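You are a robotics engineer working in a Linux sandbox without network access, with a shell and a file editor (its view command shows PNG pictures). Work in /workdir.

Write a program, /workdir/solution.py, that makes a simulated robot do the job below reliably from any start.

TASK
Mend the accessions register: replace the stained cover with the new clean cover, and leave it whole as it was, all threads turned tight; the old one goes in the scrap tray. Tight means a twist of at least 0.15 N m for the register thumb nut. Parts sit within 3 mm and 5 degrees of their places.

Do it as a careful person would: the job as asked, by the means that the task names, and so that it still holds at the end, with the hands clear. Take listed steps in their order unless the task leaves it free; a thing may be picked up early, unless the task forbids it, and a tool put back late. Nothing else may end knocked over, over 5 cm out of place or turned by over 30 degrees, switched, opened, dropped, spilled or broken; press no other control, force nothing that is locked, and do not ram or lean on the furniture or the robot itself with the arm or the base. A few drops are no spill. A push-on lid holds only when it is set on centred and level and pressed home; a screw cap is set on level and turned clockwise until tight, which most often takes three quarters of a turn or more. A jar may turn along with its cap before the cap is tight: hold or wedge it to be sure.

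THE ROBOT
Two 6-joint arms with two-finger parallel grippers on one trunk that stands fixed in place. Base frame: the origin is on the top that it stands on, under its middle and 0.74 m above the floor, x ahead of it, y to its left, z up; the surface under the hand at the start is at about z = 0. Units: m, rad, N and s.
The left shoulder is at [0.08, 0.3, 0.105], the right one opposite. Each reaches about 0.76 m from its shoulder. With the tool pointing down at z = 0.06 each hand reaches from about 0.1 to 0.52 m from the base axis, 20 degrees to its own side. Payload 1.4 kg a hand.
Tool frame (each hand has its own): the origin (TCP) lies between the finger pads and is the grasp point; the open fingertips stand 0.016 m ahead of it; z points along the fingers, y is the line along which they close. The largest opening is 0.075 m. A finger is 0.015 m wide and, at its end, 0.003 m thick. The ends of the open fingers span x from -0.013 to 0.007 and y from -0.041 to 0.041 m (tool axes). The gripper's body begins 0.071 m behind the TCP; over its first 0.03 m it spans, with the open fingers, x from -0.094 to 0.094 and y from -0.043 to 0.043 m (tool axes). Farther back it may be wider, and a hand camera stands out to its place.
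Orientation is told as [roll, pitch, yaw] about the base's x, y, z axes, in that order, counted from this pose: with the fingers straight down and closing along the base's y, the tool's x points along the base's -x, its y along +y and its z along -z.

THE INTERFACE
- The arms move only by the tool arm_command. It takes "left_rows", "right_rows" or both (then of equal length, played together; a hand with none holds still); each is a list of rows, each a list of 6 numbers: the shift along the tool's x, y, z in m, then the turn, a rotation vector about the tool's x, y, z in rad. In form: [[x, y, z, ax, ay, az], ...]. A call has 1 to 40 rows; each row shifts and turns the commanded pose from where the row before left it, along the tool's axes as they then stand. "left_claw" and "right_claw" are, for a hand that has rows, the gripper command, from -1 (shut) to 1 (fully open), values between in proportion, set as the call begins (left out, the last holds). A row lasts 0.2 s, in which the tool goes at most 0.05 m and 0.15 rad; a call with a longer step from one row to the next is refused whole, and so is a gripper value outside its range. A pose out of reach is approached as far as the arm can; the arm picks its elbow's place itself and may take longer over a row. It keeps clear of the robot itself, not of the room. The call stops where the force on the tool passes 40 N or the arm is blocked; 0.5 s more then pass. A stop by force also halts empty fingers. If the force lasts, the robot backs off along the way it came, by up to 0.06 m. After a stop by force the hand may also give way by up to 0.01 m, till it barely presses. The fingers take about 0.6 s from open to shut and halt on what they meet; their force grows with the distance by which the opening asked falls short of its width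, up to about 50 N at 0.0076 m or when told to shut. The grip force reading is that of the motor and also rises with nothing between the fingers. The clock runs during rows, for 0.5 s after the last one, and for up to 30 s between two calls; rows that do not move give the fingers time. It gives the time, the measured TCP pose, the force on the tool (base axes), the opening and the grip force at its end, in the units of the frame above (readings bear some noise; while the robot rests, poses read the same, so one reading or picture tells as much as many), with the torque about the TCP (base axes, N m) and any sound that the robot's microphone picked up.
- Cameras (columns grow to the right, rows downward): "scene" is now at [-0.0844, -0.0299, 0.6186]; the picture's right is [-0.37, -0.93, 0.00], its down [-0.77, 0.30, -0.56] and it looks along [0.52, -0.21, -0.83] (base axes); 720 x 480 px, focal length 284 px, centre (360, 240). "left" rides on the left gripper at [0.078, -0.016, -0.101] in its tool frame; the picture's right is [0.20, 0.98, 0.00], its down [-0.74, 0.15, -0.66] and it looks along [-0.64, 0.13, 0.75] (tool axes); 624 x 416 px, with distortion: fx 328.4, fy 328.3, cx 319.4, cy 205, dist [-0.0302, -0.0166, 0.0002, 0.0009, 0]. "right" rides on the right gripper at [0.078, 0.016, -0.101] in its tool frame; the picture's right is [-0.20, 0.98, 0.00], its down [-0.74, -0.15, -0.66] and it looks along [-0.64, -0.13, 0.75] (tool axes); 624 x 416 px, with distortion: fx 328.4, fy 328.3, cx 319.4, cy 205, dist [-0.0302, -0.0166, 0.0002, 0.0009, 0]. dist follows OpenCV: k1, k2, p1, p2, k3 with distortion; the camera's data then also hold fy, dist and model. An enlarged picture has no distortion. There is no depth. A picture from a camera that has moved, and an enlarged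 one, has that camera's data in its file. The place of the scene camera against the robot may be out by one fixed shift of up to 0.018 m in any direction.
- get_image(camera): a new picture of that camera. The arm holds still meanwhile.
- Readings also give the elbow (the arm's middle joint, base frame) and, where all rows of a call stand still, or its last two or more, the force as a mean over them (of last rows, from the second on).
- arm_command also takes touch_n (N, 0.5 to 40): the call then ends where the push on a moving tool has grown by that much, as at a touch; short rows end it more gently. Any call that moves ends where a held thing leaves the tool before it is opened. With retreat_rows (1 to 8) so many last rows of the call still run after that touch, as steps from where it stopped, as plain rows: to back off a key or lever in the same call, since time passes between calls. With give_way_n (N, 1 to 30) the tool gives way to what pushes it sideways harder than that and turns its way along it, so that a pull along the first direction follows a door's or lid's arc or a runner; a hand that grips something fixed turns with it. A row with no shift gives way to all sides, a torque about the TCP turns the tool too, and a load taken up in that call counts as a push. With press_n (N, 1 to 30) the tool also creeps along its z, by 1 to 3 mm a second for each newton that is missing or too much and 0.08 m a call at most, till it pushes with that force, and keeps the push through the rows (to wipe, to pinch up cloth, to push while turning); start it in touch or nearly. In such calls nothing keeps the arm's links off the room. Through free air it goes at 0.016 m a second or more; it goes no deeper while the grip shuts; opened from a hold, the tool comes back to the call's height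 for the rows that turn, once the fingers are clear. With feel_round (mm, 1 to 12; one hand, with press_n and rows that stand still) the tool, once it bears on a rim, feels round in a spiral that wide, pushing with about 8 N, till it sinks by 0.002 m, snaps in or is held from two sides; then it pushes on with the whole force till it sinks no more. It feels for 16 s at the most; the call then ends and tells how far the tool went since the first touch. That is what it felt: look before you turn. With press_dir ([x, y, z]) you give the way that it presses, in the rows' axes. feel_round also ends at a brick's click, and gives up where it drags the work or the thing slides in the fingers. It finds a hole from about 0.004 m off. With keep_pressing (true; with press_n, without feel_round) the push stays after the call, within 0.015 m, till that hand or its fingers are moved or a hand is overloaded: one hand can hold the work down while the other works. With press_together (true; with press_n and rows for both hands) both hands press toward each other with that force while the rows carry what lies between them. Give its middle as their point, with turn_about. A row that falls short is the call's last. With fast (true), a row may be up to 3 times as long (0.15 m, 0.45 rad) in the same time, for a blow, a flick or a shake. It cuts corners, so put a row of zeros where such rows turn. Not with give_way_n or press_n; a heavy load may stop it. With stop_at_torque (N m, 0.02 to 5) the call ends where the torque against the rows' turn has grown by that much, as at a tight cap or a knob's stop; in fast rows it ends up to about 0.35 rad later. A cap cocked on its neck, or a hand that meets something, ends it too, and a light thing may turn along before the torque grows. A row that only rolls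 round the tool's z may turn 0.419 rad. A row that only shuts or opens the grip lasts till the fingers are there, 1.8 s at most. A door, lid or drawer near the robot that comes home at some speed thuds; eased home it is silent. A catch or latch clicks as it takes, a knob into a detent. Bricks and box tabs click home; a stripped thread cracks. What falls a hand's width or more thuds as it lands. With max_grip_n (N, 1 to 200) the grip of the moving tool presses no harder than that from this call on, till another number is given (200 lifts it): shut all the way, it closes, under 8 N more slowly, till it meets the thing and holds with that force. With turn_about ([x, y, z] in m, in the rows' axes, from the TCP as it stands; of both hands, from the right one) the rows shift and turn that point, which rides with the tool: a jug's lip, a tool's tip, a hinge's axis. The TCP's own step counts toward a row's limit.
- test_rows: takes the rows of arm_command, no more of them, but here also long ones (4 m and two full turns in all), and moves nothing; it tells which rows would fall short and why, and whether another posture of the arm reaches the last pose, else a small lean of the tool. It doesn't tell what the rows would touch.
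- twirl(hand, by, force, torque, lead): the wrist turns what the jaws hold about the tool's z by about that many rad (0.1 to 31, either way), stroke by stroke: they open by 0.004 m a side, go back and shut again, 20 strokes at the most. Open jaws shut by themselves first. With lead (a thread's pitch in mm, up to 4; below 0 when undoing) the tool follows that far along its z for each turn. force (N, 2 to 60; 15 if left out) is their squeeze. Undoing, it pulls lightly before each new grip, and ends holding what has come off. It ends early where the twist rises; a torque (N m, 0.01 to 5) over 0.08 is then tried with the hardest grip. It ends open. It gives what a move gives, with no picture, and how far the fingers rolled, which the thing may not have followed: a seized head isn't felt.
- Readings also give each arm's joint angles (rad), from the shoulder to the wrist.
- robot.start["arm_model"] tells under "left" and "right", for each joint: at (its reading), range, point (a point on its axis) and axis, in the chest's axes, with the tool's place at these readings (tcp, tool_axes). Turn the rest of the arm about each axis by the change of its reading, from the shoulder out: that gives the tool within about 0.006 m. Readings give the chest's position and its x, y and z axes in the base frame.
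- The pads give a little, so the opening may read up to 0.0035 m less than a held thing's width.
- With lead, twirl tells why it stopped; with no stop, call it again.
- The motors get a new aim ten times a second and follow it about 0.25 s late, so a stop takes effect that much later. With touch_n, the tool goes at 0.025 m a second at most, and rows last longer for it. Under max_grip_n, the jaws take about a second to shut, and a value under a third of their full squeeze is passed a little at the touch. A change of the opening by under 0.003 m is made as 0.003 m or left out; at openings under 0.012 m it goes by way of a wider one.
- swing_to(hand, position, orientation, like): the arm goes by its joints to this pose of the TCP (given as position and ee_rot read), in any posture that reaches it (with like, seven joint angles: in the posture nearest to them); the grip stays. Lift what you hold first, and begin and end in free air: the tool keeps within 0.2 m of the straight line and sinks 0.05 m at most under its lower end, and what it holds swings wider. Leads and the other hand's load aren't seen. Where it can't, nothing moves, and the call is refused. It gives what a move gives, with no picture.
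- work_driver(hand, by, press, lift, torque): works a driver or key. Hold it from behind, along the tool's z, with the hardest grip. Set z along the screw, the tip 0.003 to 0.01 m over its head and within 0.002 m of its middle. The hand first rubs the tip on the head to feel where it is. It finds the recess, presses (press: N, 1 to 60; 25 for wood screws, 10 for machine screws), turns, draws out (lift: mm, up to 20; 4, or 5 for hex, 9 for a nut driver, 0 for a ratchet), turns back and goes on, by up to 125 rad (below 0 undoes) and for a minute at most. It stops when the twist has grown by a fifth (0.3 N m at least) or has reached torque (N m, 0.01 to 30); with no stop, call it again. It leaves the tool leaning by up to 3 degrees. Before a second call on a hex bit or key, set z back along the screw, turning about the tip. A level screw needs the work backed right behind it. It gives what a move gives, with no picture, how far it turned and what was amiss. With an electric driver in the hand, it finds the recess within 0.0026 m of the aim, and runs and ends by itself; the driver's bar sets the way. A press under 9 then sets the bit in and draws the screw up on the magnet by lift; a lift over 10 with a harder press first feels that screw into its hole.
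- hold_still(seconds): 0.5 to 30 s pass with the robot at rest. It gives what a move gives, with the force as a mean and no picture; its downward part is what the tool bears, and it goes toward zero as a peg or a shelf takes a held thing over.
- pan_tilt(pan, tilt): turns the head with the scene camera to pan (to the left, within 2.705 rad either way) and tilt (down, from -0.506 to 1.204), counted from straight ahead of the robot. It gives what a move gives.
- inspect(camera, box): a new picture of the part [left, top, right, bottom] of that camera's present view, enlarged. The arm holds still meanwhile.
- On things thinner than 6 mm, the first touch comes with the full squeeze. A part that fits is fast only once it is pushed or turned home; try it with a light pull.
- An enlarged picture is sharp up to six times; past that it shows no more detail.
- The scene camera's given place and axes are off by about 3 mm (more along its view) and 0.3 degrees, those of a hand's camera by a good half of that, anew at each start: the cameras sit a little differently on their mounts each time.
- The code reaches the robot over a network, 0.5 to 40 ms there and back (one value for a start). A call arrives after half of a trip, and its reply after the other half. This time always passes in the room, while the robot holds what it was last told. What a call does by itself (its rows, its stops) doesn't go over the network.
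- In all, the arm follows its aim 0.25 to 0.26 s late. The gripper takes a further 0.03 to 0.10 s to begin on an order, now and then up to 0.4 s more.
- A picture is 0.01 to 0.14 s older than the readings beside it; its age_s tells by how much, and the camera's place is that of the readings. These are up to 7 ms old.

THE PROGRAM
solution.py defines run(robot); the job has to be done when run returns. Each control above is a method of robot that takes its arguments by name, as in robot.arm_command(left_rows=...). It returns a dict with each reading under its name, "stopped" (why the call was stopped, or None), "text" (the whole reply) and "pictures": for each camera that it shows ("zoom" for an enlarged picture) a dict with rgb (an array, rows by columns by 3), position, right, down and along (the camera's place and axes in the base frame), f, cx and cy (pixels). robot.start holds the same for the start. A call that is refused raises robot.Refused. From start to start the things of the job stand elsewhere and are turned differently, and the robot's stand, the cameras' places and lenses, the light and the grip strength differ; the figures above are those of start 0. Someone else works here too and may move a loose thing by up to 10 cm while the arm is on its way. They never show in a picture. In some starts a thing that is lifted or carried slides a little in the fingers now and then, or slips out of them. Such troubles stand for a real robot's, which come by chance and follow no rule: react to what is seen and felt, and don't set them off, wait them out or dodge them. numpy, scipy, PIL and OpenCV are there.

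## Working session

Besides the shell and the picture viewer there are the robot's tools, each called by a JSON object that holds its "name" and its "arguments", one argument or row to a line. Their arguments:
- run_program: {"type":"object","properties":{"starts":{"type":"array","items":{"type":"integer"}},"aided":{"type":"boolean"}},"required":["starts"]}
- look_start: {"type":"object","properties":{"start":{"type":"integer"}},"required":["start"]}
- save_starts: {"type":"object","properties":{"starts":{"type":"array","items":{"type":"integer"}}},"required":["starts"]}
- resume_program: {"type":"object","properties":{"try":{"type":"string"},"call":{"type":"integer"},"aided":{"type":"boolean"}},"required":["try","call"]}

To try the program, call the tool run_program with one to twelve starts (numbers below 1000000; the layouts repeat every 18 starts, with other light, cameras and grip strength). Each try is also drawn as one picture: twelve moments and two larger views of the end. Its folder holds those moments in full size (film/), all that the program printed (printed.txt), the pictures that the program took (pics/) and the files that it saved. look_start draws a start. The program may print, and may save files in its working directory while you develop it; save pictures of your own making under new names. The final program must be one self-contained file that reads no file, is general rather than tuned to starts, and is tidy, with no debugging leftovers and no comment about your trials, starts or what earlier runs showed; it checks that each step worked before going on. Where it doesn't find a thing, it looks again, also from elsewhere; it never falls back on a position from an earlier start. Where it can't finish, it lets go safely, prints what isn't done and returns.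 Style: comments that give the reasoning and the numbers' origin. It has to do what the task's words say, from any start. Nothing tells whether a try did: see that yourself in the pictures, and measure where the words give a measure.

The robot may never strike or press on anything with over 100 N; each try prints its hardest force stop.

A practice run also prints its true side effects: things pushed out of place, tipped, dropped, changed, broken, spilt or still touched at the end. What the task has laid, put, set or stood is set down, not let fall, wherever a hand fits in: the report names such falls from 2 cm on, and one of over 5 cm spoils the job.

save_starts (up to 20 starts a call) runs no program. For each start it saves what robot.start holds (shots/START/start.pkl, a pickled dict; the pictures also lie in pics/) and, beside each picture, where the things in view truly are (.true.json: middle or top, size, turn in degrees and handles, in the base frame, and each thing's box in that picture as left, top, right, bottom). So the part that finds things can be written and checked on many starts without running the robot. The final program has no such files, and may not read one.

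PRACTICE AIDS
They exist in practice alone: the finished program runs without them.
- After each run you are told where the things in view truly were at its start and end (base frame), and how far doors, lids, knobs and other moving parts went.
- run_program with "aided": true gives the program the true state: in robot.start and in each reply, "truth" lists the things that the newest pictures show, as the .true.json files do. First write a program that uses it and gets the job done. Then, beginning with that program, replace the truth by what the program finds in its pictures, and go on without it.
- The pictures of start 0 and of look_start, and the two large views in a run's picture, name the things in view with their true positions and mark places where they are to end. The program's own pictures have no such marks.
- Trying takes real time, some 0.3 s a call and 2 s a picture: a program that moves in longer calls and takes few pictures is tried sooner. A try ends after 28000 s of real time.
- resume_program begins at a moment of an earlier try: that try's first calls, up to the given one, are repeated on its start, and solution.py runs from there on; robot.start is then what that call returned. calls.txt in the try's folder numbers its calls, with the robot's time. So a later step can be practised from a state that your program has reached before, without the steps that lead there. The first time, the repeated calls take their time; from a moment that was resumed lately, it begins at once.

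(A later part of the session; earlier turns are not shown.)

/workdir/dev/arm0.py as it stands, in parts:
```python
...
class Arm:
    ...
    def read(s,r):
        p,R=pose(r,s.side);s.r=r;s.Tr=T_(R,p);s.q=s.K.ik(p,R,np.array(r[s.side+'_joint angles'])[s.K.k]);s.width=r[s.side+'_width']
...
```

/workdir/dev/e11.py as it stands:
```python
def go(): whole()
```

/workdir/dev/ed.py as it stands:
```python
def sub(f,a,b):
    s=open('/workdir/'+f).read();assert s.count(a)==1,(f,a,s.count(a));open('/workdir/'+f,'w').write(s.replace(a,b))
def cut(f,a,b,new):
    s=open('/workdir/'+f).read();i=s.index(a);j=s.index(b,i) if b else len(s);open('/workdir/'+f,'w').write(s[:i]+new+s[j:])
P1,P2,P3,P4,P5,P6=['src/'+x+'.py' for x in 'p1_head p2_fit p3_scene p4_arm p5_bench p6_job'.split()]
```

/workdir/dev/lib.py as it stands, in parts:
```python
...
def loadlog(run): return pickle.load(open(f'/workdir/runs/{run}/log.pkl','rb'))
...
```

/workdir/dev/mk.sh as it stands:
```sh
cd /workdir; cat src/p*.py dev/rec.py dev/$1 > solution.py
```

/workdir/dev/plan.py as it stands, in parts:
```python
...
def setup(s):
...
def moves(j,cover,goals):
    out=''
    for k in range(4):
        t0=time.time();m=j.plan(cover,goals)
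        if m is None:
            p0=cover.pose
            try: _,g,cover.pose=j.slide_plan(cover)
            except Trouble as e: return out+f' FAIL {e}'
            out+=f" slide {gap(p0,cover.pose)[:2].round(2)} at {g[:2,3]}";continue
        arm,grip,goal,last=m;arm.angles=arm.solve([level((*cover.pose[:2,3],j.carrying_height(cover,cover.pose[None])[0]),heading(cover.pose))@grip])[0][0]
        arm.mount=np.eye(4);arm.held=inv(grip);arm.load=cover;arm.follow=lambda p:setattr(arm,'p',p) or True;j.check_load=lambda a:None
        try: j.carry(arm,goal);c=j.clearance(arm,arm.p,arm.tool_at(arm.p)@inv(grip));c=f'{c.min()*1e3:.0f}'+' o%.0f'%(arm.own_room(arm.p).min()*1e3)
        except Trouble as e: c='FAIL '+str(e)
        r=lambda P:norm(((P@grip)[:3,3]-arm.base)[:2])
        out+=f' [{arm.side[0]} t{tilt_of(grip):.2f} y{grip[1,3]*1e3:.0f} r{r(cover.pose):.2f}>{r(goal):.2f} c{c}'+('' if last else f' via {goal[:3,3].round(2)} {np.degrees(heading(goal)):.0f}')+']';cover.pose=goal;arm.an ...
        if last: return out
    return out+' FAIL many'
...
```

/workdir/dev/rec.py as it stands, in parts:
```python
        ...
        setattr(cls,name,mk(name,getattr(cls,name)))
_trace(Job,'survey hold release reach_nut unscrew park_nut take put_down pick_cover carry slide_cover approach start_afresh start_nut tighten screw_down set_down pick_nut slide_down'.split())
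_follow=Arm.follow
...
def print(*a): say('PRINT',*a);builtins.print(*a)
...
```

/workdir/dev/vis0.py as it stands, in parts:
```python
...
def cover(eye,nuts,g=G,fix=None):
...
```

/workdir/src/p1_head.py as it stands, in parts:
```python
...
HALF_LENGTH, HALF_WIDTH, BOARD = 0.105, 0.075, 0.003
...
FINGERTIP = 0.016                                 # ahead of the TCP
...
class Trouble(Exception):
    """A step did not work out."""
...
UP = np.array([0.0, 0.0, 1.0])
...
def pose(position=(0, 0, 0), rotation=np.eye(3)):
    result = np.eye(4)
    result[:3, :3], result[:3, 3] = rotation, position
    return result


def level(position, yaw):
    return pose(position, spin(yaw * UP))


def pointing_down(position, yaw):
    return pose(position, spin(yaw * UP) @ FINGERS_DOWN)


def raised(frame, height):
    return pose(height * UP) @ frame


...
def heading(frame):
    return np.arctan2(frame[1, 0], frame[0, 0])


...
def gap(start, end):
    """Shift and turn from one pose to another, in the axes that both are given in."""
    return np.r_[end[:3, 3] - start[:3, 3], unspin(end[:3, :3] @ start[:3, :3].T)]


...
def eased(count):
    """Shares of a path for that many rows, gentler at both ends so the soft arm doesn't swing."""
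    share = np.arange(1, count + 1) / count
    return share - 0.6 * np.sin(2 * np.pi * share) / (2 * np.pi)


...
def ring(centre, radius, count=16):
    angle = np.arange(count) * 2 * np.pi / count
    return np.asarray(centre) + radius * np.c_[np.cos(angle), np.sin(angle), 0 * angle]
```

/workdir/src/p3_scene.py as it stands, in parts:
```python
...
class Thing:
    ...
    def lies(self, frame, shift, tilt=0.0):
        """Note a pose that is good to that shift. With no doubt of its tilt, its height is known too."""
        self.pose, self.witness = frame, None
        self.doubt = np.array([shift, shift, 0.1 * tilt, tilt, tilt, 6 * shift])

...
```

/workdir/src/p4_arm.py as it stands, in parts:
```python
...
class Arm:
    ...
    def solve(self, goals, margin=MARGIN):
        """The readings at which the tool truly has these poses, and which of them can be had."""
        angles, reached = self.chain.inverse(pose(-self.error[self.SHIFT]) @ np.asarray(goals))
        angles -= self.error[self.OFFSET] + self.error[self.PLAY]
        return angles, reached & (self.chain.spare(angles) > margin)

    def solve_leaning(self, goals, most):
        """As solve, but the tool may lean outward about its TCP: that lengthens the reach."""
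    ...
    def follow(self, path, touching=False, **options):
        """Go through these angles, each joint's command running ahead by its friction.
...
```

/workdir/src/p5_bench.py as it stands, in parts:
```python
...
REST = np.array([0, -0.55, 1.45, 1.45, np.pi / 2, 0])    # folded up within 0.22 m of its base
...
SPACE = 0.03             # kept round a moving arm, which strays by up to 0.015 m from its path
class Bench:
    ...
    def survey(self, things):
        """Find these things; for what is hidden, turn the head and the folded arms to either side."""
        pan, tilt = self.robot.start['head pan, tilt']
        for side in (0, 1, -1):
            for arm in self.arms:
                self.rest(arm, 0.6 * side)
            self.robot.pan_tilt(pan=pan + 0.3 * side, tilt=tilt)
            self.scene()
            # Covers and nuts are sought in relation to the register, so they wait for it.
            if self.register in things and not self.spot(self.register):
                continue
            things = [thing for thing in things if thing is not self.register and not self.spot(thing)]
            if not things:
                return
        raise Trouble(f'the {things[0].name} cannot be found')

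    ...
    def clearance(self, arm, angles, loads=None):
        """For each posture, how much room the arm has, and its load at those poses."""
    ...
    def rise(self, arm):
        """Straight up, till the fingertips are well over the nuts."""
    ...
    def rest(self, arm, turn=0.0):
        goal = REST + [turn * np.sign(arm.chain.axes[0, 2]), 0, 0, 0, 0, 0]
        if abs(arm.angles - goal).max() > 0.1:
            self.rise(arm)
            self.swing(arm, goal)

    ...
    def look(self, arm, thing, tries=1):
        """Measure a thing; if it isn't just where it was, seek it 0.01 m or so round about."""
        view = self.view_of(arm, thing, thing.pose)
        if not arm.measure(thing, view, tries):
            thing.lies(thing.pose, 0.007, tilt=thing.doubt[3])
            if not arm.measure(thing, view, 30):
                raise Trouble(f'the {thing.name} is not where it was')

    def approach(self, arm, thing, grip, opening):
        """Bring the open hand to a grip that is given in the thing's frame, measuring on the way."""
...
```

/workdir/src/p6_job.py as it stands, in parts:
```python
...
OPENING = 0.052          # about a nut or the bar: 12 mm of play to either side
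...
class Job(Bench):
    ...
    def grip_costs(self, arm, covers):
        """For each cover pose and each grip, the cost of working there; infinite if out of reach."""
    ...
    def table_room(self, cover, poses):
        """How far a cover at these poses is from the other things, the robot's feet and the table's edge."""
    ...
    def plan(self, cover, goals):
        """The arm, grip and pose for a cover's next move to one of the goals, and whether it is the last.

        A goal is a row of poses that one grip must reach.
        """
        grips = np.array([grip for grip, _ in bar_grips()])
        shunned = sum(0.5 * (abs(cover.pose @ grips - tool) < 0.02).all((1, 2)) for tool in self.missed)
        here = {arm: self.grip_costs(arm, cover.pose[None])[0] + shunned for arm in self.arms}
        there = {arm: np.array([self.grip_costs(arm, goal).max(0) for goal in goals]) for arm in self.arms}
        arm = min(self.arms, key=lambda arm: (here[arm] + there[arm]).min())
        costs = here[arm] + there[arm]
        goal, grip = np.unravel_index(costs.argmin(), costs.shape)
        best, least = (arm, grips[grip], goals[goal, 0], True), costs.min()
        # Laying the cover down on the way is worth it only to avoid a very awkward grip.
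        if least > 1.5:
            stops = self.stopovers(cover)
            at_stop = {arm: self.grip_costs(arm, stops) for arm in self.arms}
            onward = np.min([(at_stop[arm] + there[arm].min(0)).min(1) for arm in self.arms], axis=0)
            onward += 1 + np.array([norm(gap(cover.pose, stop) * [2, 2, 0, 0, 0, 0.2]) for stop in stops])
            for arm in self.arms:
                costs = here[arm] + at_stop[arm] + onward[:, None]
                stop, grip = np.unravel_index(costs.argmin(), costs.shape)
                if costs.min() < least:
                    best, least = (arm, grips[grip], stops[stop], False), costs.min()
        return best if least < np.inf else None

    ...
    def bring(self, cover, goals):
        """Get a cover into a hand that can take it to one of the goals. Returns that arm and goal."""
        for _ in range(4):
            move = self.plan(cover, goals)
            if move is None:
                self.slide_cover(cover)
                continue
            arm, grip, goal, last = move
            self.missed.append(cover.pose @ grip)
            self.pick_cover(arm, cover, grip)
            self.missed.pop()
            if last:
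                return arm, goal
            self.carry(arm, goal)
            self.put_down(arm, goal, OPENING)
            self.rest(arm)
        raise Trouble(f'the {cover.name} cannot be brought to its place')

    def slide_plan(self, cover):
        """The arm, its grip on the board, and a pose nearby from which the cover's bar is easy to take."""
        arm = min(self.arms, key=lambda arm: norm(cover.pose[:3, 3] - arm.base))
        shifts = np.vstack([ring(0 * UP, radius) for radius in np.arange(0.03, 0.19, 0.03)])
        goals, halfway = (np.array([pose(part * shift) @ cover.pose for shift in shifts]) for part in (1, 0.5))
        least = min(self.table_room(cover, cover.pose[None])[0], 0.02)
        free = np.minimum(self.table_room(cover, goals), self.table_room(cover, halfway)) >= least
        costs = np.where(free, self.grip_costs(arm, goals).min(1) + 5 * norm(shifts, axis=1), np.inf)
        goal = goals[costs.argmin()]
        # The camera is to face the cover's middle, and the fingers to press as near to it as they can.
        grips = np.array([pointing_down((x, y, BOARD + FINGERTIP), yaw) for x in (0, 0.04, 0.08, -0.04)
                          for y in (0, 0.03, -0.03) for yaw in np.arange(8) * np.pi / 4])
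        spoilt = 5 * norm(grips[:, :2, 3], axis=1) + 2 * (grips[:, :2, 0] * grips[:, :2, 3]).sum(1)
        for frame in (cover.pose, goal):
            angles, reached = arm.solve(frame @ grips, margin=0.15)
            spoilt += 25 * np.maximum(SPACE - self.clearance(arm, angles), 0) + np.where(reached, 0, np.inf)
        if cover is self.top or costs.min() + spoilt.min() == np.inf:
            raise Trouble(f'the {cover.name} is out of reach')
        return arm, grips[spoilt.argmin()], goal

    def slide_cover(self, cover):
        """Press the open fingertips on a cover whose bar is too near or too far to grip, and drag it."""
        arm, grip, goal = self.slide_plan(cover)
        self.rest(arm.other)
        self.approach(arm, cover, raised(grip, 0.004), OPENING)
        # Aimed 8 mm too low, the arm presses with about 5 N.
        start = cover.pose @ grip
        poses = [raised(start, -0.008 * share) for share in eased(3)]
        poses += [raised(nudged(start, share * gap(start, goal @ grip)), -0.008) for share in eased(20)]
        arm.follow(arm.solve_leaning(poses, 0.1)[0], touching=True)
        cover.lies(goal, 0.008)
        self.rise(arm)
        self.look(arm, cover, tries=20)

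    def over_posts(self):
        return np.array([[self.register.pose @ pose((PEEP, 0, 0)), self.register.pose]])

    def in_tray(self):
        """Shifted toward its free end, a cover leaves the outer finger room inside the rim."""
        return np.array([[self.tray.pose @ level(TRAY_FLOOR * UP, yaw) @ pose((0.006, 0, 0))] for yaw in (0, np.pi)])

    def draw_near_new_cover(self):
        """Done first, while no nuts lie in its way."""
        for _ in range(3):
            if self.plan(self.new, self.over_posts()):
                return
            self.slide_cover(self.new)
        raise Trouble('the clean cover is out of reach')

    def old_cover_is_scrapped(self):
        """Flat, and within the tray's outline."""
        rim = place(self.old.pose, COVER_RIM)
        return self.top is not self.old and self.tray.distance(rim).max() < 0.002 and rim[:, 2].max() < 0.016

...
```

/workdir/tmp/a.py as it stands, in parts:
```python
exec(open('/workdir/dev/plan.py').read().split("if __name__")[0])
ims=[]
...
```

```bash
cd /workdir && cat > tmp/e.py <<'E'
exec(open('/workdir/dev/ed.py').read())
cut(P6,"    def slide_plan(","    def over_posts(","""    def slide_plan(self, cover):
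        \"\"\"The arm, its grip on the board and the shift that bring a cover's bar well within reach, if that helps.\"\"\"
        arm = min(self.arms, key=lambda arm: norm(cover.pose[:3, 3] - arm.base))
        as_it_lies = min(self.grip_costs(arm, cover.pose[None]).min() for arm in self.arms)
        if cover.pose[2, 3] > 0.002 or as_it_lies < 0.5:
            return None
        shifts = np.vstack([ring(0 * UP, radius) for radius in np.arange(0.03, 0.19, 0.03)])
        goals, halfway = (np.array([pose(part * shift) @ cover.pose for shift in shifts]) for part in (1, 0.5))
        least = min(self.table_room(cover, cover.pose[None])[0], 0.02)
        free = np.minimum(self.table_room(cover, goals), self.table_room(cover, halfway)) >= least
        costs = np.where(free, self.grip_costs(arm, goals).min(1) + 3 * norm(shifts, axis=1), np.inf)
        # The fingers are to press as near to the cover's middle as they can, with the camera facing it.
        grips = np.array([pointing_down((x, y, BOARD + FINGERTIP), yaw) for x in (0, 0.04, 0.08, -0.04)
                          for y in (0, 0.03, -0.03) for yaw in np.arange(8) * np.pi / 4])
        awkward = 5 * norm(grips[:, :2, 3], axis=1) + 2 * (grips[:, :2, 0] * grips[:, :2, 3]).sum(1)
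        for frame in (cover.pose, goals[costs.argmin()]):
            angles, reached = arm.solve(frame @ grips, margin=0.15)
            awkward += np.where(reached, 25 * np.maximum(SPACE - self.clearance(arm, angles), 0), np.inf)
        if costs.min() < as_it_lies and awkward.min() < np.inf:
            return arm, grips[awkward.argmin()], shifts[costs.argmin()]
        return None

    def draw_near(self, cover):
        \"\"\"Press the open fingertips on a cover whose bar is too near or too far, and drag it over the table.\"\"\"
        for _ in range(2):
            move = self.slide_plan(cover)
            if move is None:
                return
            arm, grip, shift = move
            self.rest(arm.other)
            self.approach(arm, cover, raised(grip, 0.004), OPENING)
            # Aimed 8 mm too low, the arm presses with about 5 N; the drag then leaves it 0.02 m behind its aim.
            start, far = arm.tool, shift * (1 + 0.02 / norm(shift))
            steps = np.vstack([np.outer(eased(3), -0.008 * UP), np.outer(eased(20), far) - 0.008 * UP])
            path, reached = arm.solve_leaning([pose(step) @ cover.pose @ grip for step in steps], 0.1)
            arm.follow(path[reached], touching=True)
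            cover.lies(pose(gap(start, arm.tool)[:3] * [1, 1, 0]) @ cover.pose, 0.005)
            self.rise(arm)
            self.look(arm, cover, tries=20)

""")
cut(P6,"    def draw_near_new_cover(","    def old_cover_is_scrapped(","""    def draw_near_new_cover(self):
        \"\"\"Done first, while no nuts lie in its way; and no nut comes off unless the job can be finished.\"\"\"
        self.draw_near(self.new)
        self.plan(self.new, self.over_posts())

""")
sub(P6,"        return best if least < np.inf else None","""        if least == np.inf:
            raise Trouble(f'the {cover.name} is out of reach')
        return best""")
sub(P6,"""        for _ in range(4):
            move = self.plan(cover, goals)
            if move is None:
                self.slide_cover(cover)
                continue
            arm, grip, goal, last = move
""","""        self.draw_near(cover)
        for _ in range(3):
            arm, grip, goal, last = self.plan(cover, goals)
""")
sub(P5,"""        raise Trouble(f'the {things[0].name} cannot be found')""","""        # A nut may be under a cover that has slipped. It is sought again when it is needed.
        if things[0] not in self.nuts:
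            raise Trouble(f'the {things[0].name} cannot be found')""")
s=open('/workdir/dev/plan.py').read()
a=s.index("    for k in range(4):");b=s.index("        arm,grip,goal,last=m")
s=s[:a]+"""    for k in range(2):
        m=j.slide_plan(cover)
        if m: cover.pose=pose(m[2])@cover.pose;out+=f" slide {m[2][:2].round(2)} at {m[1][:2,3]}"
    for k in range(3):
        try: m=j.plan(cover,goals)
        except Trouble as e: return out+f' FAIL {e}'
"""+s[b:]
open('/workdir/dev/plan.py','w').write(s)
E
python tmp/e.py; sed -i 's/slide_cover/draw_near/' dev/rec.py; python dev/plan.py | cut -d'|' -f2 | nl -v0
cat > dev/plan2.py <<'E'
exec(open('/workdir/dev/plan.py').read().split("if __name__")[0])
rng=np.random.default_rng(int(sys.argv[1]));bad=n=0
for s in range(18):
    j=setup(s);p0=j.new.pose.copy()
    for k in range(6):
        for _ in range(50):
            a=rng.uniform(0,6.28);d=rng.uniform(.03,.1);P=level(p0[:3,3]+(d*np.cos(a),d*np.sin(a),0),heading(p0)+rng.uniform(-.3,.3))
            if j.table_room(j.new,P[None])[0]>-.01: break
        else: continue
        j.new.pose=P;j.arms[0].angles=j.arms[1].angles=REST.copy();o=moves(j,j.new,j.over_posts());n+=1
        import re
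        if 'FAIL' in o or min(map(int,re.findall(r' c(-?\d+)',o)))<8: bad+=1;print(s,P[:2,3],round(np.degrees(heading(P))),o,flush=True)
print(bad,n)
E
time python dev/plan2.py 0
```

```text
     0	  [l t0.00 y-2 r0.30>0.42 c48 o101]
     1	  [l t0.00 y-2 r0.28>0.39 c15 o103]
     2	  [l t0.00 y2 r0.23>0.15 c34 o29 via [0.3  0.33 0.  ] 22] [l t0.00 y-2 r0.16>0.37 c37 o32]
     3	  [l t0.00 y-2 r0.14>0.37 c21 o16]
     4	  [l t0.00 y-2 r0.27>0.28 c67 o74]
     5	  [r t0.15 y-4 r0.48>0.34 c25 o88]
     6	  [l t0.00 y-2 r0.27>0.38 c52 o86]
     7	  [l t0.00 y-2 r0.36>0.37 c76 o104]
     8	  [l t0.00 y-2 r0.21>0.23 c47 o47]
     9	  [l t0.30 y-3 r0.16>0.17 c26 o21 via [0.29 0.42 0.  ] 45] [l t0.00 y-2 r0.17>0.31 c32 o46]
    10	  slide [0.06 0.  ] at [0. 0.] [l t0.00 y-2 r0.17>0.34 c36 o40]
    11	  [l t0.00 y-2 r0.27>0.29 c56 o78]
    12	  [l t0.45 y-5 r0.14>0.32 c16 o13]
    13	  slide [-0.11  0.05] at [0. 0.] [l t0.00 y-2 r0.47>0.38 c118 o113]
    14	  [l t0.00 y2 r0.20>0.16 c36 o31 via [0.27 0.43 0.  ] 45] [l t0.00 y-2 r0.16>0.28 c23 o18]
    15	  [l t0.00 y-2 r0.41>0.32 c23 o63]
    16	  [l t0.00 y-2 r0.19>0.38 c60 o57]
    17	  slide [-0.15  0.  ] at [0. 0.] [l t0.00 y-2 r0.43>0.37 c114 o150]
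15 [0.5   0.377] -99  [l t0.15 y-4 r0.48>0.32 c-14 o77]
1 108
real	0m45.081s
user	0m42.776s
sys	0m1.670s
```

```bash
cd /workdir && bash dev/mk.sh e11.py && python -c "import ast;ast.parse(open('solution.py').read())"
```

```text
(no output)
```

{"name": "run_program", "arguments": {
  "starts": [24,118,108,109,111,112]
}}

```text
start 24: the program ran to its end; ended at 1051 s after 513 calls; force stops 0; side effects: none; picture: runs/035_start24/film.png
truly, at the start (base frame, m): accessions register middle [0.367, 0.085, 0.023], turned -131.0 degrees; clean cover middle [0.313, 0.432, 0.007], turned -46.0 degrees; register thumb nut middle [0.395, 0.181, 0.042], turned -131.0 degrees; register thumb nut middle [0.458, 0.126, 0.042], turned -131.0 degrees; stained cover middle [0.367, 0.085, 0.029], turned -131.0 degrees; scrap tray top [0.34, -0.23, 0.004], turned -90.0 degrees; scrap tray middle [0.34, -0.23, 0.012], turned -90.0 degrees; register leaflet middle [0.614, 0.13, 0.133], turned -90.0 degrees
truly, at the end (base frame, m): accessions register middle [0.377, 0.085, 0.023], turned -139.0 degrees; clean cover middle [0.376, 0.086, 0.029], turned -139.0 degrees; register thumb nut middle [0.417, 0.177, 0.042], turned 129.0 degrees; register thumb nut middle [0.473, 0.114, 0.042], turned 106.0 degrees; stained cover middle [0.33, -0.239, 0.011], turned -92.0 degrees; scrap tray top [0.34, -0.23, 0.004], turned -90.0 degrees; scrap tray middle [0.34, -0.23, 0.012], turned -90.0 degrees
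Trouble: a finger has caught on the register
Trouble: the left arm was stopped on its way

start 118: the program ran to its end; ended at 1080 s after 506 calls; force stops 0; side effects: none; picture: runs/035_start118/film.png
truly, at the start (base frame, m): accessions register middle [0.326, 0.023, 0.023], turned -67.0 degrees; clean cover middle [0.264, 0.304, 0.007], turned -5.0 degrees; register thumb nut middle [0.252, 0.09, 0.042], turned -67.0 degrees; register thumb nut middle [0.329, 0.123, 0.042], turned -67.0 degrees; stained cover middle [0.326, 0.023, 0.029], turned -67.0 degrees; scrap tray top [0.34, -0.28, 0.004], turned -90.0 degrees; scrap tray middle [0.34, -0.28, 0.012], turned -90.0 degrees; register leaflet middle [0.567, -0.005, 0.133], turned -92.0 degrees
truly, at the end (base frame, m): accessions register middle [0.327, 0.021, 0.023], turned -67.0 degrees; clean cover middle [0.327, 0.021, 0.029], turned -66.0 degrees; register thumb nut middle [0.252, 0.088, 0.042], turned 65.0 degrees; register thumb nut middle [0.329, 0.121, 0.042], turned -89.0 degrees; stained cover middle [0.35, -0.293, 0.011], turned -89.0 degrees; scrap tray top [0.34, -0.28, 0.004], turned -90.0 degrees; scrap tray middle [0.34, -0.28, 0.012], turned -90.0 degrees
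Trouble: the jaws missed a thumb nut
Trouble: the jaws missed a thumb nut

start 108: the program ran to its end; ended at 910 s after 441 calls; force stops 0; side effects: none; picture: runs/035_start108/film.png
truly, at the start (base frame, m): accessions register middle [0.253, -0.129, 0.023], turned -86.0 degrees; clean cover middle [0.222, 0.139, 0.007], turned 178.0 degrees; register thumb nut middle [0.205, -0.042, 0.042], turned -86.0 degrees; register thumb nut middle [0.288, -0.035, 0.042], turned -86.0 degrees; stained cover middle [0.253, -0.129, 0.029], turned -86.0 degrees; scrap tray top [0.34, -0.38, 0.004], turned -90.0 degrees; scrap tray middle [0.34, -0.38, 0.012], turned -90.0 degrees; register leaflet middle [0.536, 0.083, 0.133], turned -71.0 degrees
truly, at the end (base frame, m): accessions register middle [0.252, -0.127, 0.023], turned -86.0 degrees; clean cover middle [0.251, -0.126, 0.029], turned -86.0 degrees; register thumb nut middle [0.203, -0.039, 0.042], turned -100.0 degrees; register thumb nut middle [0.287, -0.033, 0.042], turned -149.0 degrees; stained cover middle [0.341, -0.387, 0.011], turned -91.0 degrees; scrap tray top [0.34, -0.38, 0.004], turned -90.0 degrees; scrap tray middle [0.34, -0.38, 0.012], turned -90.0 degrees; register leaflet middle [0.536, 0.083, 0.133], turned -71.0 degrees

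start 109: the program ran to its end; ended at 1140 s after 588 calls; force stops 0; side effects: none; picture: runs/035_start109/film.png
truly, at the start (base frame, m): accessions register middle [0.374, 0.017, 0.023], turned -98.0 degrees; clean cover middle [0.257, 0.302, 0.007], turned 144.0 degrees; register thumb nut middle [0.346, 0.113, 0.042], turned -98.0 degrees; register thumb nut middle [0.429, 0.101, 0.042], turned -98.0 degrees; stained cover middle [0.374, 0.017, 0.029], turned -98.0 degrees; scrap tray top [0.34, -0.28, 0.004], turned -90.0 degrees; scrap tray middle [0.34, -0.28, 0.012], turned -90.0 degrees; register leaflet middle [0.585, 0.136, 0.133], turned -89.0 degrees
truly, at the end (base frame, m): accessions register middle [0.376, 0.02, 0.023], turned -98.0 degrees; clean cover middle [0.374, 0.021, 0.029], turned -99.0 degrees; register thumb nut middle [0.347, 0.117, 0.042], turned -101.0 degrees; register thumb nut middle [0.431, 0.104, 0.042], turned 173.0 degrees; stained cover middle [0.336, -0.286, 0.011], turned -89.0 degrees; scrap tray top [0.34, -0.28, 0.004], turned -90.0 degrees; scrap tray middle [0.34, -0.28, 0.012], turned -90.0 degrees
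Trouble: the stained cover has slipped

start 111: the program ran to its end; ended at 1034 s after 514 calls; force stops 0; side effects: none; picture: runs/035_start111/film.png
truly, at the start (base frame, m): accessions register middle [0.353, 0.006, 0.023], turned -73.0 degrees; clean cover middle [0.283, 0.262, 0.007], turned 1.0 degrees; register thumb nut middle [0.287, 0.081, 0.042], turned -73.0 degrees; register thumb nut middle [0.367, 0.105, 0.042], turned -73.0 degrees; stained cover middle [0.353, 0.006, 0.029], turned -73.0 degrees; scrap tray top [0.34, -0.28, 0.004], turned -90.0 degrees; scrap tray middle [0.34, -0.28, 0.012], turned -90.0 degrees; register leaflet middle [0.587, 0.104, 0.133], turned -86.0 degrees
truly, at the end (base frame, m): accessions register middle [0.354, 0.008, 0.023], turned -75.0 degrees; clean cover middle [0.351, 0.008, 0.029], turned -76.0 degrees; register thumb nut middle [0.289, 0.085, 0.042], turned -95.0 degrees; register thumb nut middle [0.37, 0.107, 0.042], turned -108.0 degrees; stained cover middle [0.344, -0.289, 0.011], turned -90.0 degrees; scrap tray top [0.34, -0.28, 0.004], turned -90.0 degrees; scrap tray middle [0.34, -0.28, 0.012], turned -90.0 degrees

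start 112: the program ran to its end; ended at 914 s after 437 calls; force stops 1, the hardest at 40 N; side effects: none; picture: runs/035_start112/film.png
truly, at the start (base frame, m): accessions register middle [0.262, 0.052, 0.023], turned -84.0 degrees; clean cover middle [0.272, 0.339, 0.007], turned -108.0 degrees; register thumb nut middle [0.21, 0.138, 0.042], turned -84.0 degrees; register thumb nut middle [0.294, 0.147, 0.042], turned -84.0 degrees; stained cover middle [0.262, 0.052, 0.029], turned -84.0 degrees; scrap tray top [0.34, -0.28, 0.004], turned -90.0 degrees; scrap tray middle [0.34, -0.28, 0.012], turned -90.0 degrees; register leaflet middle [0.571, 0.113, 0.133], turned -89.0 degrees
truly, at the end (base frame, m): accessions register middle [0.261, 0.052, 0.023], turned -85.0 degrees; clean cover middle [0.26, 0.052, 0.029], turned -85.0 degrees; register thumb nut middle [0.211, 0.139, 0.042], turned 93.0 degrees; register thumb nut middle [0.295, 0.147, 0.042], turned -91.0 degrees; stained cover middle [0.347, -0.272, 0.011], turned 91.0 degrees; scrap tray top [0.34, -0.28, 0.004], turned -90.0 degrees; scrap tray middle [0.34, -0.28, 0.012], turned -90.0 degrees
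```

```bash
cd /workdir; ls runs/035_start111 runs/035_start111/film | grep -v jpg | tr '\n' ' '; ls runs/035_start111/pics | tail -4; python -c "
import json;print(json.load(open('shots/3/pics/000_scene.true.json'))['things'][:2])"; for s in 24 118 108 109 111 112; do echo == $s; grep -E "PRINT|STOP|NOTE|TIGHT|comes_off|=====" runs/035_start$s/trace.txt | cut -c1-130 | sed 's/comes_off/co/;s/=====//' | awk '{printf "%s | ", $0} END {print ""}' | sed 's/  */ /g'; done
```

```text
runs/035_start111: calls.txt film film.png log.pkl pics printed.txt solution.py trace.txt  runs/035_start111/film: 00_0s.png 01_31s.png 02_75s.png 03_135s.png 04_191s.png 05_269s.png 06_361s.png 07_489s.png 08_647s.png 09_796s.png 10_935s.png 11_1034s.png 563_zoom.json
563_zoom.png
564_zoom.json
564_zoom.png
[{'name': 'accessions register', 'centre': [0.353, 0.006, 0.023], 'size': [0.21, 0.15, 0.045], 'yaw': -73.0, 'tilt': 0, 'foot_top_z': [0.0, 0.045], 'box': [301, 203, 407, 259]}, {'name': 'clean cover', 'centre': [0.283, 0.262, 0.007], 'size': [0.21, 0.15, 0.014], 'yaw': 1.0, 'tilt': 0, 'foot_top_z': [0.0, 0.014], 'box': [188, 208, 275, 295]}]
== 24
[0 0] find_things | [7 16] draw_near_new_cover | [8 17] take_nuts_off | [30 69] PRINT Trouble: a finger has caught on the register | [41 93] NOTE left hand out of reach, approa row 1 (row 1: joint 4 at its end (1 is at the shoulder); short by 0.004 m and 0.017 ra | [42 94] PRINT Trouble: the left arm was stopped on its way | [103 242] co True | [170 390] co True | [183 414] scrap_old_cover | [218 479] fit_new_cover | [253 542] put_nuts_on | [288 611] co False | [343 747] TIGHTENED 1 0.683 -> -0.192 0.390 | [382 801] co True | [411 836] co False | [463 968] TIGHTENED 0 0.599 -> -0.239 0.390 | [466 972] tighten_in_turn | [478 991] TIGHTENED 1 0.000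 -> -0.076 0.390 | [489 1007] TIGHTENED 0 0.000 -> -0.101 0.430 | [501 1025] TIGHTENED 1 0.000 -> -0.008 0.400 | [504 1029] check_all | 
== 118
[0 0] find_things | [7 16] draw_near_new_cover | [26 52] take_nuts_off | [44 93] PRINT Trouble: the jaws missed a thumb nut | [71 155] PRINT Trouble: the jaws missed a thumb nut | [134 316] co True | [196 460] co True | [209 482] scrap_old_cover | [244 543] fit_new_cover | [285 625] put_nuts_on | [329 701] co False | [376 824] TIGHTENED 1 0.513 -> -0.126 0.390 | [412 875] co False | [458 1001] TIGHTENED 0 0.336 -> -0.276 0.390 | [461 1005] tighten_in_turn | [472 1024] TIGHTENED 1 0.000 -> -0.060 0.400 | [483 1040] TIGHTENED 0 0.000 -> -0.058 0.430 | [494 1055] TIGHTENED 1 0.000 -> -0.006 0.390 | [497 1059] check_all | 
== 108
[0 0] find_things | [7 15] draw_near_new_cover | [8 16] take_nuts_off | [65 157] co True | [127 297] co True | [140 319] scrap_old_cover | [173 376] fit_new_cover | [203 439] put_nuts_on | [246 514] co False | [297 642] TIGHTENED 1 0.557 -> -0.160 0.390 | [335 693] co True | [350 714] co False | [399 839] TIGHTENED 0 0.436 -> -0.190 0.410 | [402 843] tighten_in_turn | [417 869] TIGHTENED 1 0.000 -> -0.148 0.450 | [429 887] TIGHTENED 0 0.000 -> -0.045 0.390 | [432 892] check_all | 
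== 109
[0 0] find_things | [7 16] draw_near_new_cover | [8 17] take_nuts_off | [65 162] co True | [129 306] co True | [142 327] scrap_old_cover | [179 398] STOP stopped in row 10 (right hand): the held thing left the tool; the commanded pose is now the measured one | [181 400] PRINT Trouble: the stained cover has slipped | [224 466] fit_new_cover | [255 537] put_nuts_on | [297 614] co False | [349 746] TIGHTENED 1 0.688 -> -0.179 0.400 | [379 790] co True | [391 807] co True | [412 833] co True | [430 856] co True | [453 884] co True | [480 916] co True | [499 941] co False | [545 1064] TIGHTENED 0 0.464 -> -0.169 0.420 | [548 1068] tighten_in_turn | [565 1097] TIGHTENED 1 0.000 -> -0.125 0.410 | [576 1116] TIGHTENED 0 0.000 -> -0.045 0.410 | [579 1120] check_all | 
== 111
[0 0] find_things | [7 16] draw_near_new_cover | [8 17] take_nuts_off | [66 163] co True | [126 304] co True | [139 327] scrap_old_cover | [174 389] fit_new_cover | [215 470] put_nuts_on | [249 535] co False | [298 662] NOTE left hand out of reach, approa row 1 (row 1: the arm can't take that pose from this posture; short by 0.0 m and 0.0 | [308 678] TIGHTENED 1 0.537 -> -0.141 0.450 | [334 718] co True | [347 737] co True | [361 756] co True | [382 782] co True | [406 811] co True | [419 831] co False | [464 952] TIGHTENED 0 0.426 -> -0.187 0.390 | [467 956] tighten_in_turn | [480 976] TIGHTENED 1 0.000 -> -0.071 0.410 | [491 994] TIGHTENED 0 0.000 -> -0.108 0.460 | [502 1009] TIGHTENED 1 0.000 -> -0.017 0.410 | [505 1013] check_all | 
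== 112
[0 0] find_things | [7 16] draw_near_new_cover | [8 18] take_nuts_off | [61 150] co True | [71 166] STOP stopped in row 1 (left hand): the force on the tool passed its limit at 40 N (the readings are from after the | [135 322] co True | [148 342] scrap_old_cover | [185 411] fit_new_cover | [217 470] put_nuts_on | [251 535] co False | [302 664] TIGHTENED 1 0.494 -> -0.151 0.390 | [338 713] co True | [358 740] co False | [402 858] TIGHTENED 0 0.318 -> -0.258 0.390 | [405 862] tighten_in_turn | [415 877] TIGHTENED 1 0.000 -> -0.071 0.400 | [425 892] TIGHTENED 0 0.000 -> -0.006 0.390 | [428 896] check_all | 
```

```bash
cd /workdir && cat > dev/tr.sh <<'E'
awk -v a=$2 -v b=$3 '{n=substr($1,2)+0} n>=a&&n<=b' /workdir/runs/$1/trace.txt | cut -c1-${4:-165} | sed 's/  */ /g'
E
echo; bash dev/tr.sh 035_start24 15 56; echo; bash dev/tr.sh 035_start118 33 45; bash dev/tr.sh 035_start118 62 72;echo;  bash dev/tr.sh 035_start112 61 78; echo; bash dev/tr.sh 035_start111 296 300
```

```text
[15 40] mv r 5 T tcp [308.3 22.7 41.4] miss [-1.7 -1.1 7. ] [ 0 -10 -19 38 -5 0] w 0.000 F [-2.8 0.7 12.2] Mz -0.030
[16 42] > approach left register 0.052
[18 48] mv l 21 tcp [392.7 191.6 105.9] miss [ 0.1 -3.2 0.1] [ 5 7 -11 6 -6 3] w 52.000 F [-4.6 1.9 -1.9] Mz 0.010
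[19 48] fit register_edges OK 171 0.510 [-9.8 15.8 11.7] [-3.1 -1.6 0.2]
[20 50] mv l 2 tcp [390.7 193.1 72.2] miss [-2. -1.3 -1.5] [ 4 7 -3 8 -5 1] w 52.000 F [-0.4 -0.3 1.1] Mz 0.050
[21 50] fit register_edges OK 165 0.560 [-0.2 0.8 -0.2] [ 0. -0.2 -0.1]
[22 52] mv l 2 tcp [392.9 195.4 56. ] miss [0.1 1.1 0.2] [-2 -6 8 -6 1 -7] w 52.000 F [-0.6 0.4 1.8] Mz -0.020
[22 52] > unscrew 0
[23 54] mv l 5 F tcp [400.3 191.3 54.5] miss [ 5.6 -2.4 -1.3] [ -3 3 3 -31 -6 5] w 50.700 F [ 2.1 -2. 0.9] Mz 0.020
[24 54] fit register_edges FAIL 36 0.180 [-0. 0.8 -0.1] [0. 0. 0.1]
[25 56] mv l 1 tcp [399. 190. 55.2] miss [ 4.4 -3.7 -0.6] [ 3 2 2 -25 -3 -1] w 50.700 F [ 0. -0.3 -2.8] Mz 0.000
[26 57] mv l 1 tcp [399.4 192.2 57.4] miss [ 4.7 -1.5 1.6] [ -2 3 -10 -9 -1 0] w 50.700 F [ 0. -1.8 -1.5] Mz 0.030
[27 58] mv l 1 tcp [398.2 190.9 57. ] miss [ 3.5 -2.9 1.2] [ 3 -1 -3 -14 -1 0] w 50.700 F [ 6.7 -3.2 1. ] Mz 0.020
[29 65] mv l 16 F T tcp [403. 196.3 57. ] miss [9.5 5.9 1.2] [ -8 -6 2 -32 29 4] w 23.500 F [ 4.9 -0.8 -0.2] Mz -0.040
[30 69] mv l 16 F tcp [396.2 225.8 64.2] miss [ 1.5 32.1 7.7] [-35 -16 9 27 105 39] w 51.300 F [5.3 4.8 3.5] Mz 0.200
[30 69] PRINT Trouble: a finger has caught on the register
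[30 69] > start_afresh
[31 71] mv l 2 tcp [378.4 205.5 80.5] miss [-17.9 -20.3 -5.8] [ 23 -7 9 34 -107 -35] w 51.700 F [ 0.7 -0.8 -2.2] Mz 0.050
[31 71] > release
[33 74] mv r 4 tcp [306.6 28.1 87.5] miss [0.4 0.3 1.2] [-1 -6 5 -8 -1 -1] w 0.000 F [-0.1 0.3 -1.9] Mz 0.000
[33 74] > survey 
[34 76] mv l 1 tcp [377.3 205.9 87.1] miss [-0.9 0.5 0.8] [ 0 2 -6 12 0 -2] w 51.700 F [-0.4 0.4 -1.6] Mz 0.020
[35 83] mv l 25 tcp [225.2 307.4 337.9] miss [-6.6 -6.4 11.3] [321 -6 -34 45 330 205] w 51.700 F [ 1.2 2. -2.7] Mz -0.080
[36 89] mv r 20 tcp [ 233.3 -290.7 337.9] miss [-1. 0.7 2.8] [-14 -7 -4 -3 -21 -7] w 0.000 F [ 0.9 2. -1.7] Mz -0.040
[39 90] fit register_edges OK 292 0.920 [ 2.4 1.6 -1. ] [-0. -1.5 -1.5]
[40 90] fit cover_edges OK 316 0.950 [ 1.5 -1. -4.3] [-0.4 -0.5 -1.1]
[40 90] > reach_nut 0
[40 90] > hold
[40 90] > release
[41 93] NOTE left hand out of reach, approa row 1 (row 1: joint 4 at its end (1 is at the shoulder); short by 0.004 m and 0.017 rad)
[42 94] mv l 9 tcp [226.2 302.8 340.4] miss [ -5.5 -11.1 13.8] [454 0 -35 62 456 291] w 51.700 F [ 1.4 1.5 -1.2] Mz -0.060
[42 94] PRINT Trouble: the left arm was stopped on its way
[42 94] > start_afresh
[43 96] > release
[43 96] > survey 
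[44 99] mv l 11 tcp [230.1 316.7 325.2] miss [-1.6 2.8 -1.4] [-16 1 1 8 -2 -9] w 51.700 F [ 0. -2. 0.6] Mz 0.060
[47 100] fit register_edges OK 290 0.920 [ 2.4 1.6 -0.9] [-0. -0.6 -0.3]
[48 100] fit cover_edges OK 365 0.950 [ 1.4 -1.1 -4.2] [-0.4 -0.6 -1.1]
[48 100] > reach_nut 0
[48 100] > hold
[48 100] > release
[50 112] mv r 29 tcp [323.8 51.4 111.5] miss [-3.5 -4.5 -0.5] [ 1 -1 6 19 0 -8] w 75.100 F [-4.8 -5.7 -2.5] Mz -0.030
[51 112] fit register_edges OK 254 0.800 [-2.3 -0.4 -0. ] [ 0. 0.9 -1. ]
[53 123] mv r 23 tcp [310.9 33. 75.8] miss [ 0.7 -1. -5. ] [ -3 6 11 -13 -1 2] w 0.000 F [4.2 3.5 0.8] Mz -0.060
[54 124] mv r 2 tcp [311.2 34.1 52.6] miss [ 1. 0. -0.3] [-1 5 -6 4 2 -1] w 0.000 F [0.4 0.9 1.5] Mz 0.020
[55 126] mv r 5 T tcp [309.4 32.8 41.8] miss [-0.8 -1.2 5.9] [ 3 -10 -10 24 7 -1] w 0.000 F [-0.4 -1. 8.7] Mz 0.010
[56 128] > approach left register 0.052

[33 74] mv r 3 tcp [366.6 -67.8 52.9] miss [ 0.5 -0.8 0.2] [-3 1 -2 3 -1 0] w 0.000 F [5.5 4.9 0.6] Mz 0.010
[34 76] mv r 5 T tcp [364.4 -66.6 41.2] miss [-1.7 0.4 5.6] [ 3 -9 -8 17 0 0] w 0.000 F [ 0.6 -0.8 5.5] Mz -0.030
[35 78] > approach left register 0.052
[37 84] mv l 18 tcp [256.2 83.5 103.3] miss [ 0.9 1.6 -2.5] [-7 6 4 -2 2 10] w 52.000 F [1.1 1.3 0.5] Mz 0.050
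[38 84] fit register_edges OK 133 0.550 [-1.5 4.4 2.8] [-0.3 -0.4 0.2]
[39 86] mv l 2 tcp [257.5 81.9 73.2] miss [ 0.4 1.1 -0.7] [-3 4 -1 3 0 -1] w 52.000 F [0.6 1.1 1.1] Mz 0.040
[40 86] fit register_edges OK 118 0.550 [-0.3 0.9 -0. ] [-0.2 -0.1 -0.1]
[41 88] mv l 2 tcp [257.8 80.9 57. ] miss [ 0.7 -0.3 1.1] [-1 -3 -2 0 1 1] w 52.000 F [-0.1 0.2 2.2] Mz 0.000
[41 88] > unscrew 0
[42 91] mv l 8 F tcp [258.6 79.6 55.6] miss [-1.6 -0.6 -0.5] [7 2 0 0 0 9] w 52.000 F [ 1. -3.8 1.1] Mz 0.040
[43 91] fit register_edges OK 105 0.740 [-0.1 1.2 -0.9] [-0. 0.1 0.3]
[44 93] PRINT Trouble: the jaws missed a thumb nut
[44 93] > start_afresh
[62 140] > approach left register 0.052
[64 146] mv l 18 tcp [256.5 81.8 105.3] miss [ 0.8 0.1 -0.5] [-4 6 -4 2 -3 -3] w 51.800 F [ 0.1 -0.3 1.3] Mz 0.020
[65 146] fit register_edges OK 135 0.550 [-0.2 2.1 1.6] [-0.1 -0.3 0.1]
[66 148] mv l 2 tcp [257.3 81. 74. ] miss [-0. -0.3 0.2] [ 2 2 -3 3 1 -3] w 51.800 F [-0.6 0.1 1.9] Mz 0.070
[67 148] fit register_edges OK 112 0.530 [-0. 0.5 -0.3] [-0.2 -0.1 -0. ]
[68 150] mv l 2 tcp [258.3 81.7 56.1] miss [ 1. -0.2 0.3] [-2 2 -4 1 1 1] w 51.800 F [ 0.8 -1. 0.3] Mz 0.030
[68 150] > unscrew 0
[69 153] mv l 8 F tcp [259.3 81. 54.6] miss [-1.2 0.3 -1.4] [ 2 3 2 -1 -3 7] w 51.800 F [ 0.3 -3.6 1.3] Mz 0.040
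[70 153] fit register_edges OK 113 0.870 [-0.3 0.8 -1.7] [0. 0.2 0.1]
[71 155] PRINT Trouble: the jaws missed a thumb nut
[71 155] > start_afresh

[61 150] fit register_edges OK 179 0.920 [ 2.2 -0.9 1.2] [-0.5 0.4 0.3]
[61 150] comes_off True
[62 151] mv l 2 tcp [218. 138.5 77.8] miss [-2. 1.8 -1.3] [-1 -4 7 3 1 0] w 23.700 F [ 0.2 1.4 -3.7] Mz -0.050
[63 158] mv l 20 tcp [221.5 136. 78.6] miss [ 1.8 -2.8 0.8] [ -1 7 -11 -1 -4 4] w 23.700 F [-1.5 2.8 -1.3] Mz 0.060
[64 158] fit nut_edges OK 62 0.680 [ 0.3 -1.4 1.5] [-0. -0. -0.]
[64 158] > park_nut
[65 158] > carry left 
[66 161] mv l 11 tcp [140.7 89.8 55.4] miss [1.6 0.1 0.5] [-3 4 -6 4 4 -4] w 23.700 F [ 0.7 -0.3 2. ] Mz -0.050
[67 161] fit nut_edges OK 62 0.720 [ 0.1 -0. -0. ] [0. 0. 0.]
[67 161] > put_down left 0.052
[68 163] mv l 4 T tcp [138.3 89.4 25.4] miss [-0.7 -0.3 -0.5] [ 3 1 1 -2 0 4] w 23.700 F [ 1.1 -0.1 0.4] Mz -0.020
[69 165] mv l 3 T tcp [139.6 89.6 22.3] miss [ 0.5 -0.1 3.4] [ -2 -5 -10 15 -1 -1] w 23.700 F [ 0.3 -0.8 6.3] Mz 0.050
[70 165] fit nut_edges OK 75 0.850 [0.1 0. 0. ] [-0. 0. 0.]
[71 166] STOP stopped in row 1 (left hand): the force on the tool passed its limit at 40 N (the readings are from after the 
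[73 170] mv l 6 tcp [142.6 90.9 83.4] miss [ 0.9 -0.1 -2.9] [-4 12 1 -4 -2 -6] w 46.500 F [ 0.3 1.1 -3.1] Mz -0.010
[74 170] fit nut_edges OK 95 0.960 [ 1. -1.2 -1.8] [ 0. -0.1 0. ]
[74 170] > reach_nut 1
[74 170] > hold
[74 170] > release
[76 173] mv r 4 tcp [275.2 -42.3 83.8] miss [-0.6 -0.4 -2.5] [ 0 4 5 -3 -1 -2] w 0.000 F [ 0.3 -0.1 -2.3] Mz 0.060
[77 179] mv l 24 tcp [242.8 304.4 337.3] miss [-0.2 5. 0.9] [-45 -2 -1 -1 -18 3] w 46.500 F [ 0.4 -2.3 -2.7] Mz 0.070

[296 659] mv l 7 T tcp [376.5 103.8 55. ] miss [ 1.1 2. -0.8] [-5 3 0 -6 2 37] w 23.400 F [ 2.8 -3.4 -0.1] Mz 0.330
[297 661] mv l 3 T tcp [376.8 104.1 54.7] miss [ 1.2 2.5 -1.1] [ -6 -2 7 -14 0 42] w 23.400 F [ 4.5 -3.2 -1.4] Mz 0.340
[298 662] NOTE left hand out of reach, approa row 1 (row 1: the arm can't take that pose from this posture; short by 0.0 m and 0.052 rad)
[299 663] mv l 15 F tcp [376.7 104.1 54.3] miss [ 2.9 5.6 -1.5] [ 209 12 -9 -8 2 -3832] w 52.500 F [-0.6 0. -0.3] Mz -0.020
[300 667] mv l 15 F tcp [372.5 95.8 64.2] miss [-1.4 -2.7 8.4] [ 3 -5 -25 32 -12 1] w 52.500 F [ 5.2 -1.3 1. ] Mz -0.060
```

```bash
cd /workdir && cat dev/m.py; python dev/m.py 035_start24 19 21 24 39; grep -E "^ *(44|71|70|43)\b" runs/035_start118/calls.txt | cut -c1-200; python - <<'E'
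exec(open('/workdir/dev/lib.py').read())
L=loadlog('035_start118')['log']
for e in L:
    if e['n'] in (44,71,98,99,100,101): print(e['n'],e['name'],e['r'].get('left_width'),e['r'].get('left_gripper_force'))
L=loadlog('035_start112')['log']
for e in L:
    if e['n'] in (69,71,72,73): print(e['n'],e['name'],{k:(v if 'rows' not in k else np.array(v).round(4).tolist()) for k,v in e['kw'].items()},e['r']['text'][:520])
E
```

```text
import sys,cv2,numpy as np
run=sys.argv[1];ns=sys.argv[2:];ims=[cv2.resize(cv2.imread(f'/workdir/runs/{run}/f{int(n):03d}.jpg'),(624,416)) for n in ns]
for i,n in zip(ims,ns): cv2.putText(i,n,(5,20),0,.7,(255,255,0),2)
if len(ims)%2: ims.append(0*ims[0])
cv2.imwrite('/workdir/tmp/m.png',np.vstack([np.hstack(ims[k:k+2]) for k in range(0,len(ims),2)]))
43 90.8 s get_image
44 92.8 s arm_command
70 152.9 s get_image
71 154.9 s arm_command
44 arm_command 0.0309 30.1
71 arm_command 0.0307 30.3
98 get_image None None
99 arm_command 0.0237 26.3
100 arm_command 0.0237 25.9
101 arm_command 0.0515 0.0
69 arm_command {'left_rows': [[-0.0001, 0.0014, 0.0004, 0.0002, -0.0004, 0.0081], [-0.0, 0.0002, 0.0016, 0.0, 0.0, 0.0003], [-0.0001, 0.0021, 0.0032, 0.0004, -0.0001, 0.0077], [-0.0, 0.0004, 0.0016, 0.0001, 0.0, -0.0003], [0.0, 0.0, 0.0, 0.0, 0.0, 0.0], [0.0, 0.0, 0.0, 0.0, 0.0, 0.0]]} time: 165.2
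left_position: [0.1333, 0.0994, 0.0209]
left_ee_rot: [-0.017, 0.037, -1.204]
left_wrist_force: [0.3, -0.8, 6.3]
left_mean force: [-0.31, -0.69, 5.77]
left_moment: [0.02, -0.02, 0.05]
left_width: 0.0237
left_gripper_force: 28.0
left_joint angles: [1.206, 0.072, 0.0, 2.187, 0.92, 1.553, 0.002]
left_elbow: [0.0739, 0.2641, 0.368]
right_position: [0.267, -0.0433, 0.0405]
right_ee_rot: [0.384, -0.149, 0.551]
right_wrist_force: [-1.1, 0.7, 13.2]
right_mean force: [-0.89, -0.01, 13.81]
right_moment: [0.02, -0.
71 arm_command {'left_rows': [[0.0, 0.0, 0.0, 0.0, 0.0, 0.0], [0.0, 0.0, 0.0, 0.0, 0.0, 0.0], [0.0, 0.0, 0.0, 0.0, 0.0, 0.0]], 'left_claw': 0.3866666666666667} time: 166.2
left_position: [0.1353, 0.1008, 0.0193]
left_ee_rot: [-0.005, 0.037, -1.206]
left_wrist_force: [-0.4, 0.4, 0.6]
left_mean force: [0.35, -0.79, 6.65]
left_moment: [0.0, -0.03, -0.04]
left_width: 0.0465
left_gripper_force: 0.1
left_joint angles: [1.206, 0.072, 0.0, 2.192, 0.913, 1.566, -0.002]
left_elbow: [0.0739, 0.2641, 0.368]
right_position: [0.2664, -0.0422, 0.0423]
right_ee_rot: [0.395, -0.15, 0.55]
right_wrist_force: [1.3, -0.8, 3.8]
right_mean force: [-0.53, -0.95, 14.16]
right_moment: [0.01, 0.0, 
72 hold_still {'seconds': 0.5} time: 167.2
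left_position: [0.1354, 0.1009, 0.0194]
left_ee_rot: [-0.005, 0.037, -1.206]
left_wrist_force: [-0.1, -0.4, 0.9]
left_mean force: [-0.11, 0.28, 0.17]
left_moment: [0.02, -0.02, 0.01]
left_width: 0.0465
left_gripper_force: 0.1
left_joint angles: [1.204, 0.072, 0.0, 2.192, 0.913, 1.566, -0.002]
left_elbow: [0.0739, 0.2641, 0.368]
right_position: [0.2664, -0.0421, 0.0425]
right_ee_rot: [0.395, -0.15, 0.55]
right_wrist_force: [0.4, -0.2, 4.2]
right_mean force: [0.03, -0.93, 4.68]
right_moment: [-0.04, -0.01
73 arm_command {'left_rows': [[-0.004, -0.0, -0.0064, -0.0, -0.0166, 0.0001], [0.0002, -0.0, -0.0055, 0.0, 0.0, 0.0], [0.0004, -0.0001, -0.011, 0.0, -0.0, 0.0], [0.0006, -0.0001, -0.0164, -0.0, -0.0, -0.0], [0.0006, -0.0001, -0.0164, -0.0, -0.0, -0.0], [0.0004, -0.0001, -0.0109, -0.0, -0.0, 0.0], [0.0002, -0.0, -0.0055, -0.0, -0.0, -0.0], [0.0, 0.0, 0.0, 0.0, 0.0, 0.0], [0.0, 0.0, 0.0, 0.0, 0.0, 0.0]]} time: 169.5
left_position: [0.1365, 0.1001, 0.0819]
left_ee_rot: [-0.007, 0.046, -1.208]
left_wrist_force: [0.3, 1.1, -3.1]
left_mean force: [-0.09, 0.38, -2.26]
left_moment: [-0.03, -0.02, -0.01]
left_width: 0.0465
left_gripper_force: 0.1
left_joint angles: [1.203, 0.005, 0.0, 2.002, 1.18, 1.566, -0.005]
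left_elbow: [0.0679, 0.2801, 0.369]
right_position: [0.2664, -0.0421, 0.0425]
right_ee_rot: [0.395, -0.15, 0.55]
right_wrist_force: [0.3, -0.5, 4.2]
right_mean force: [0.02, -0.87, 3.82]
right_moment: [-0.05, -0.0
```

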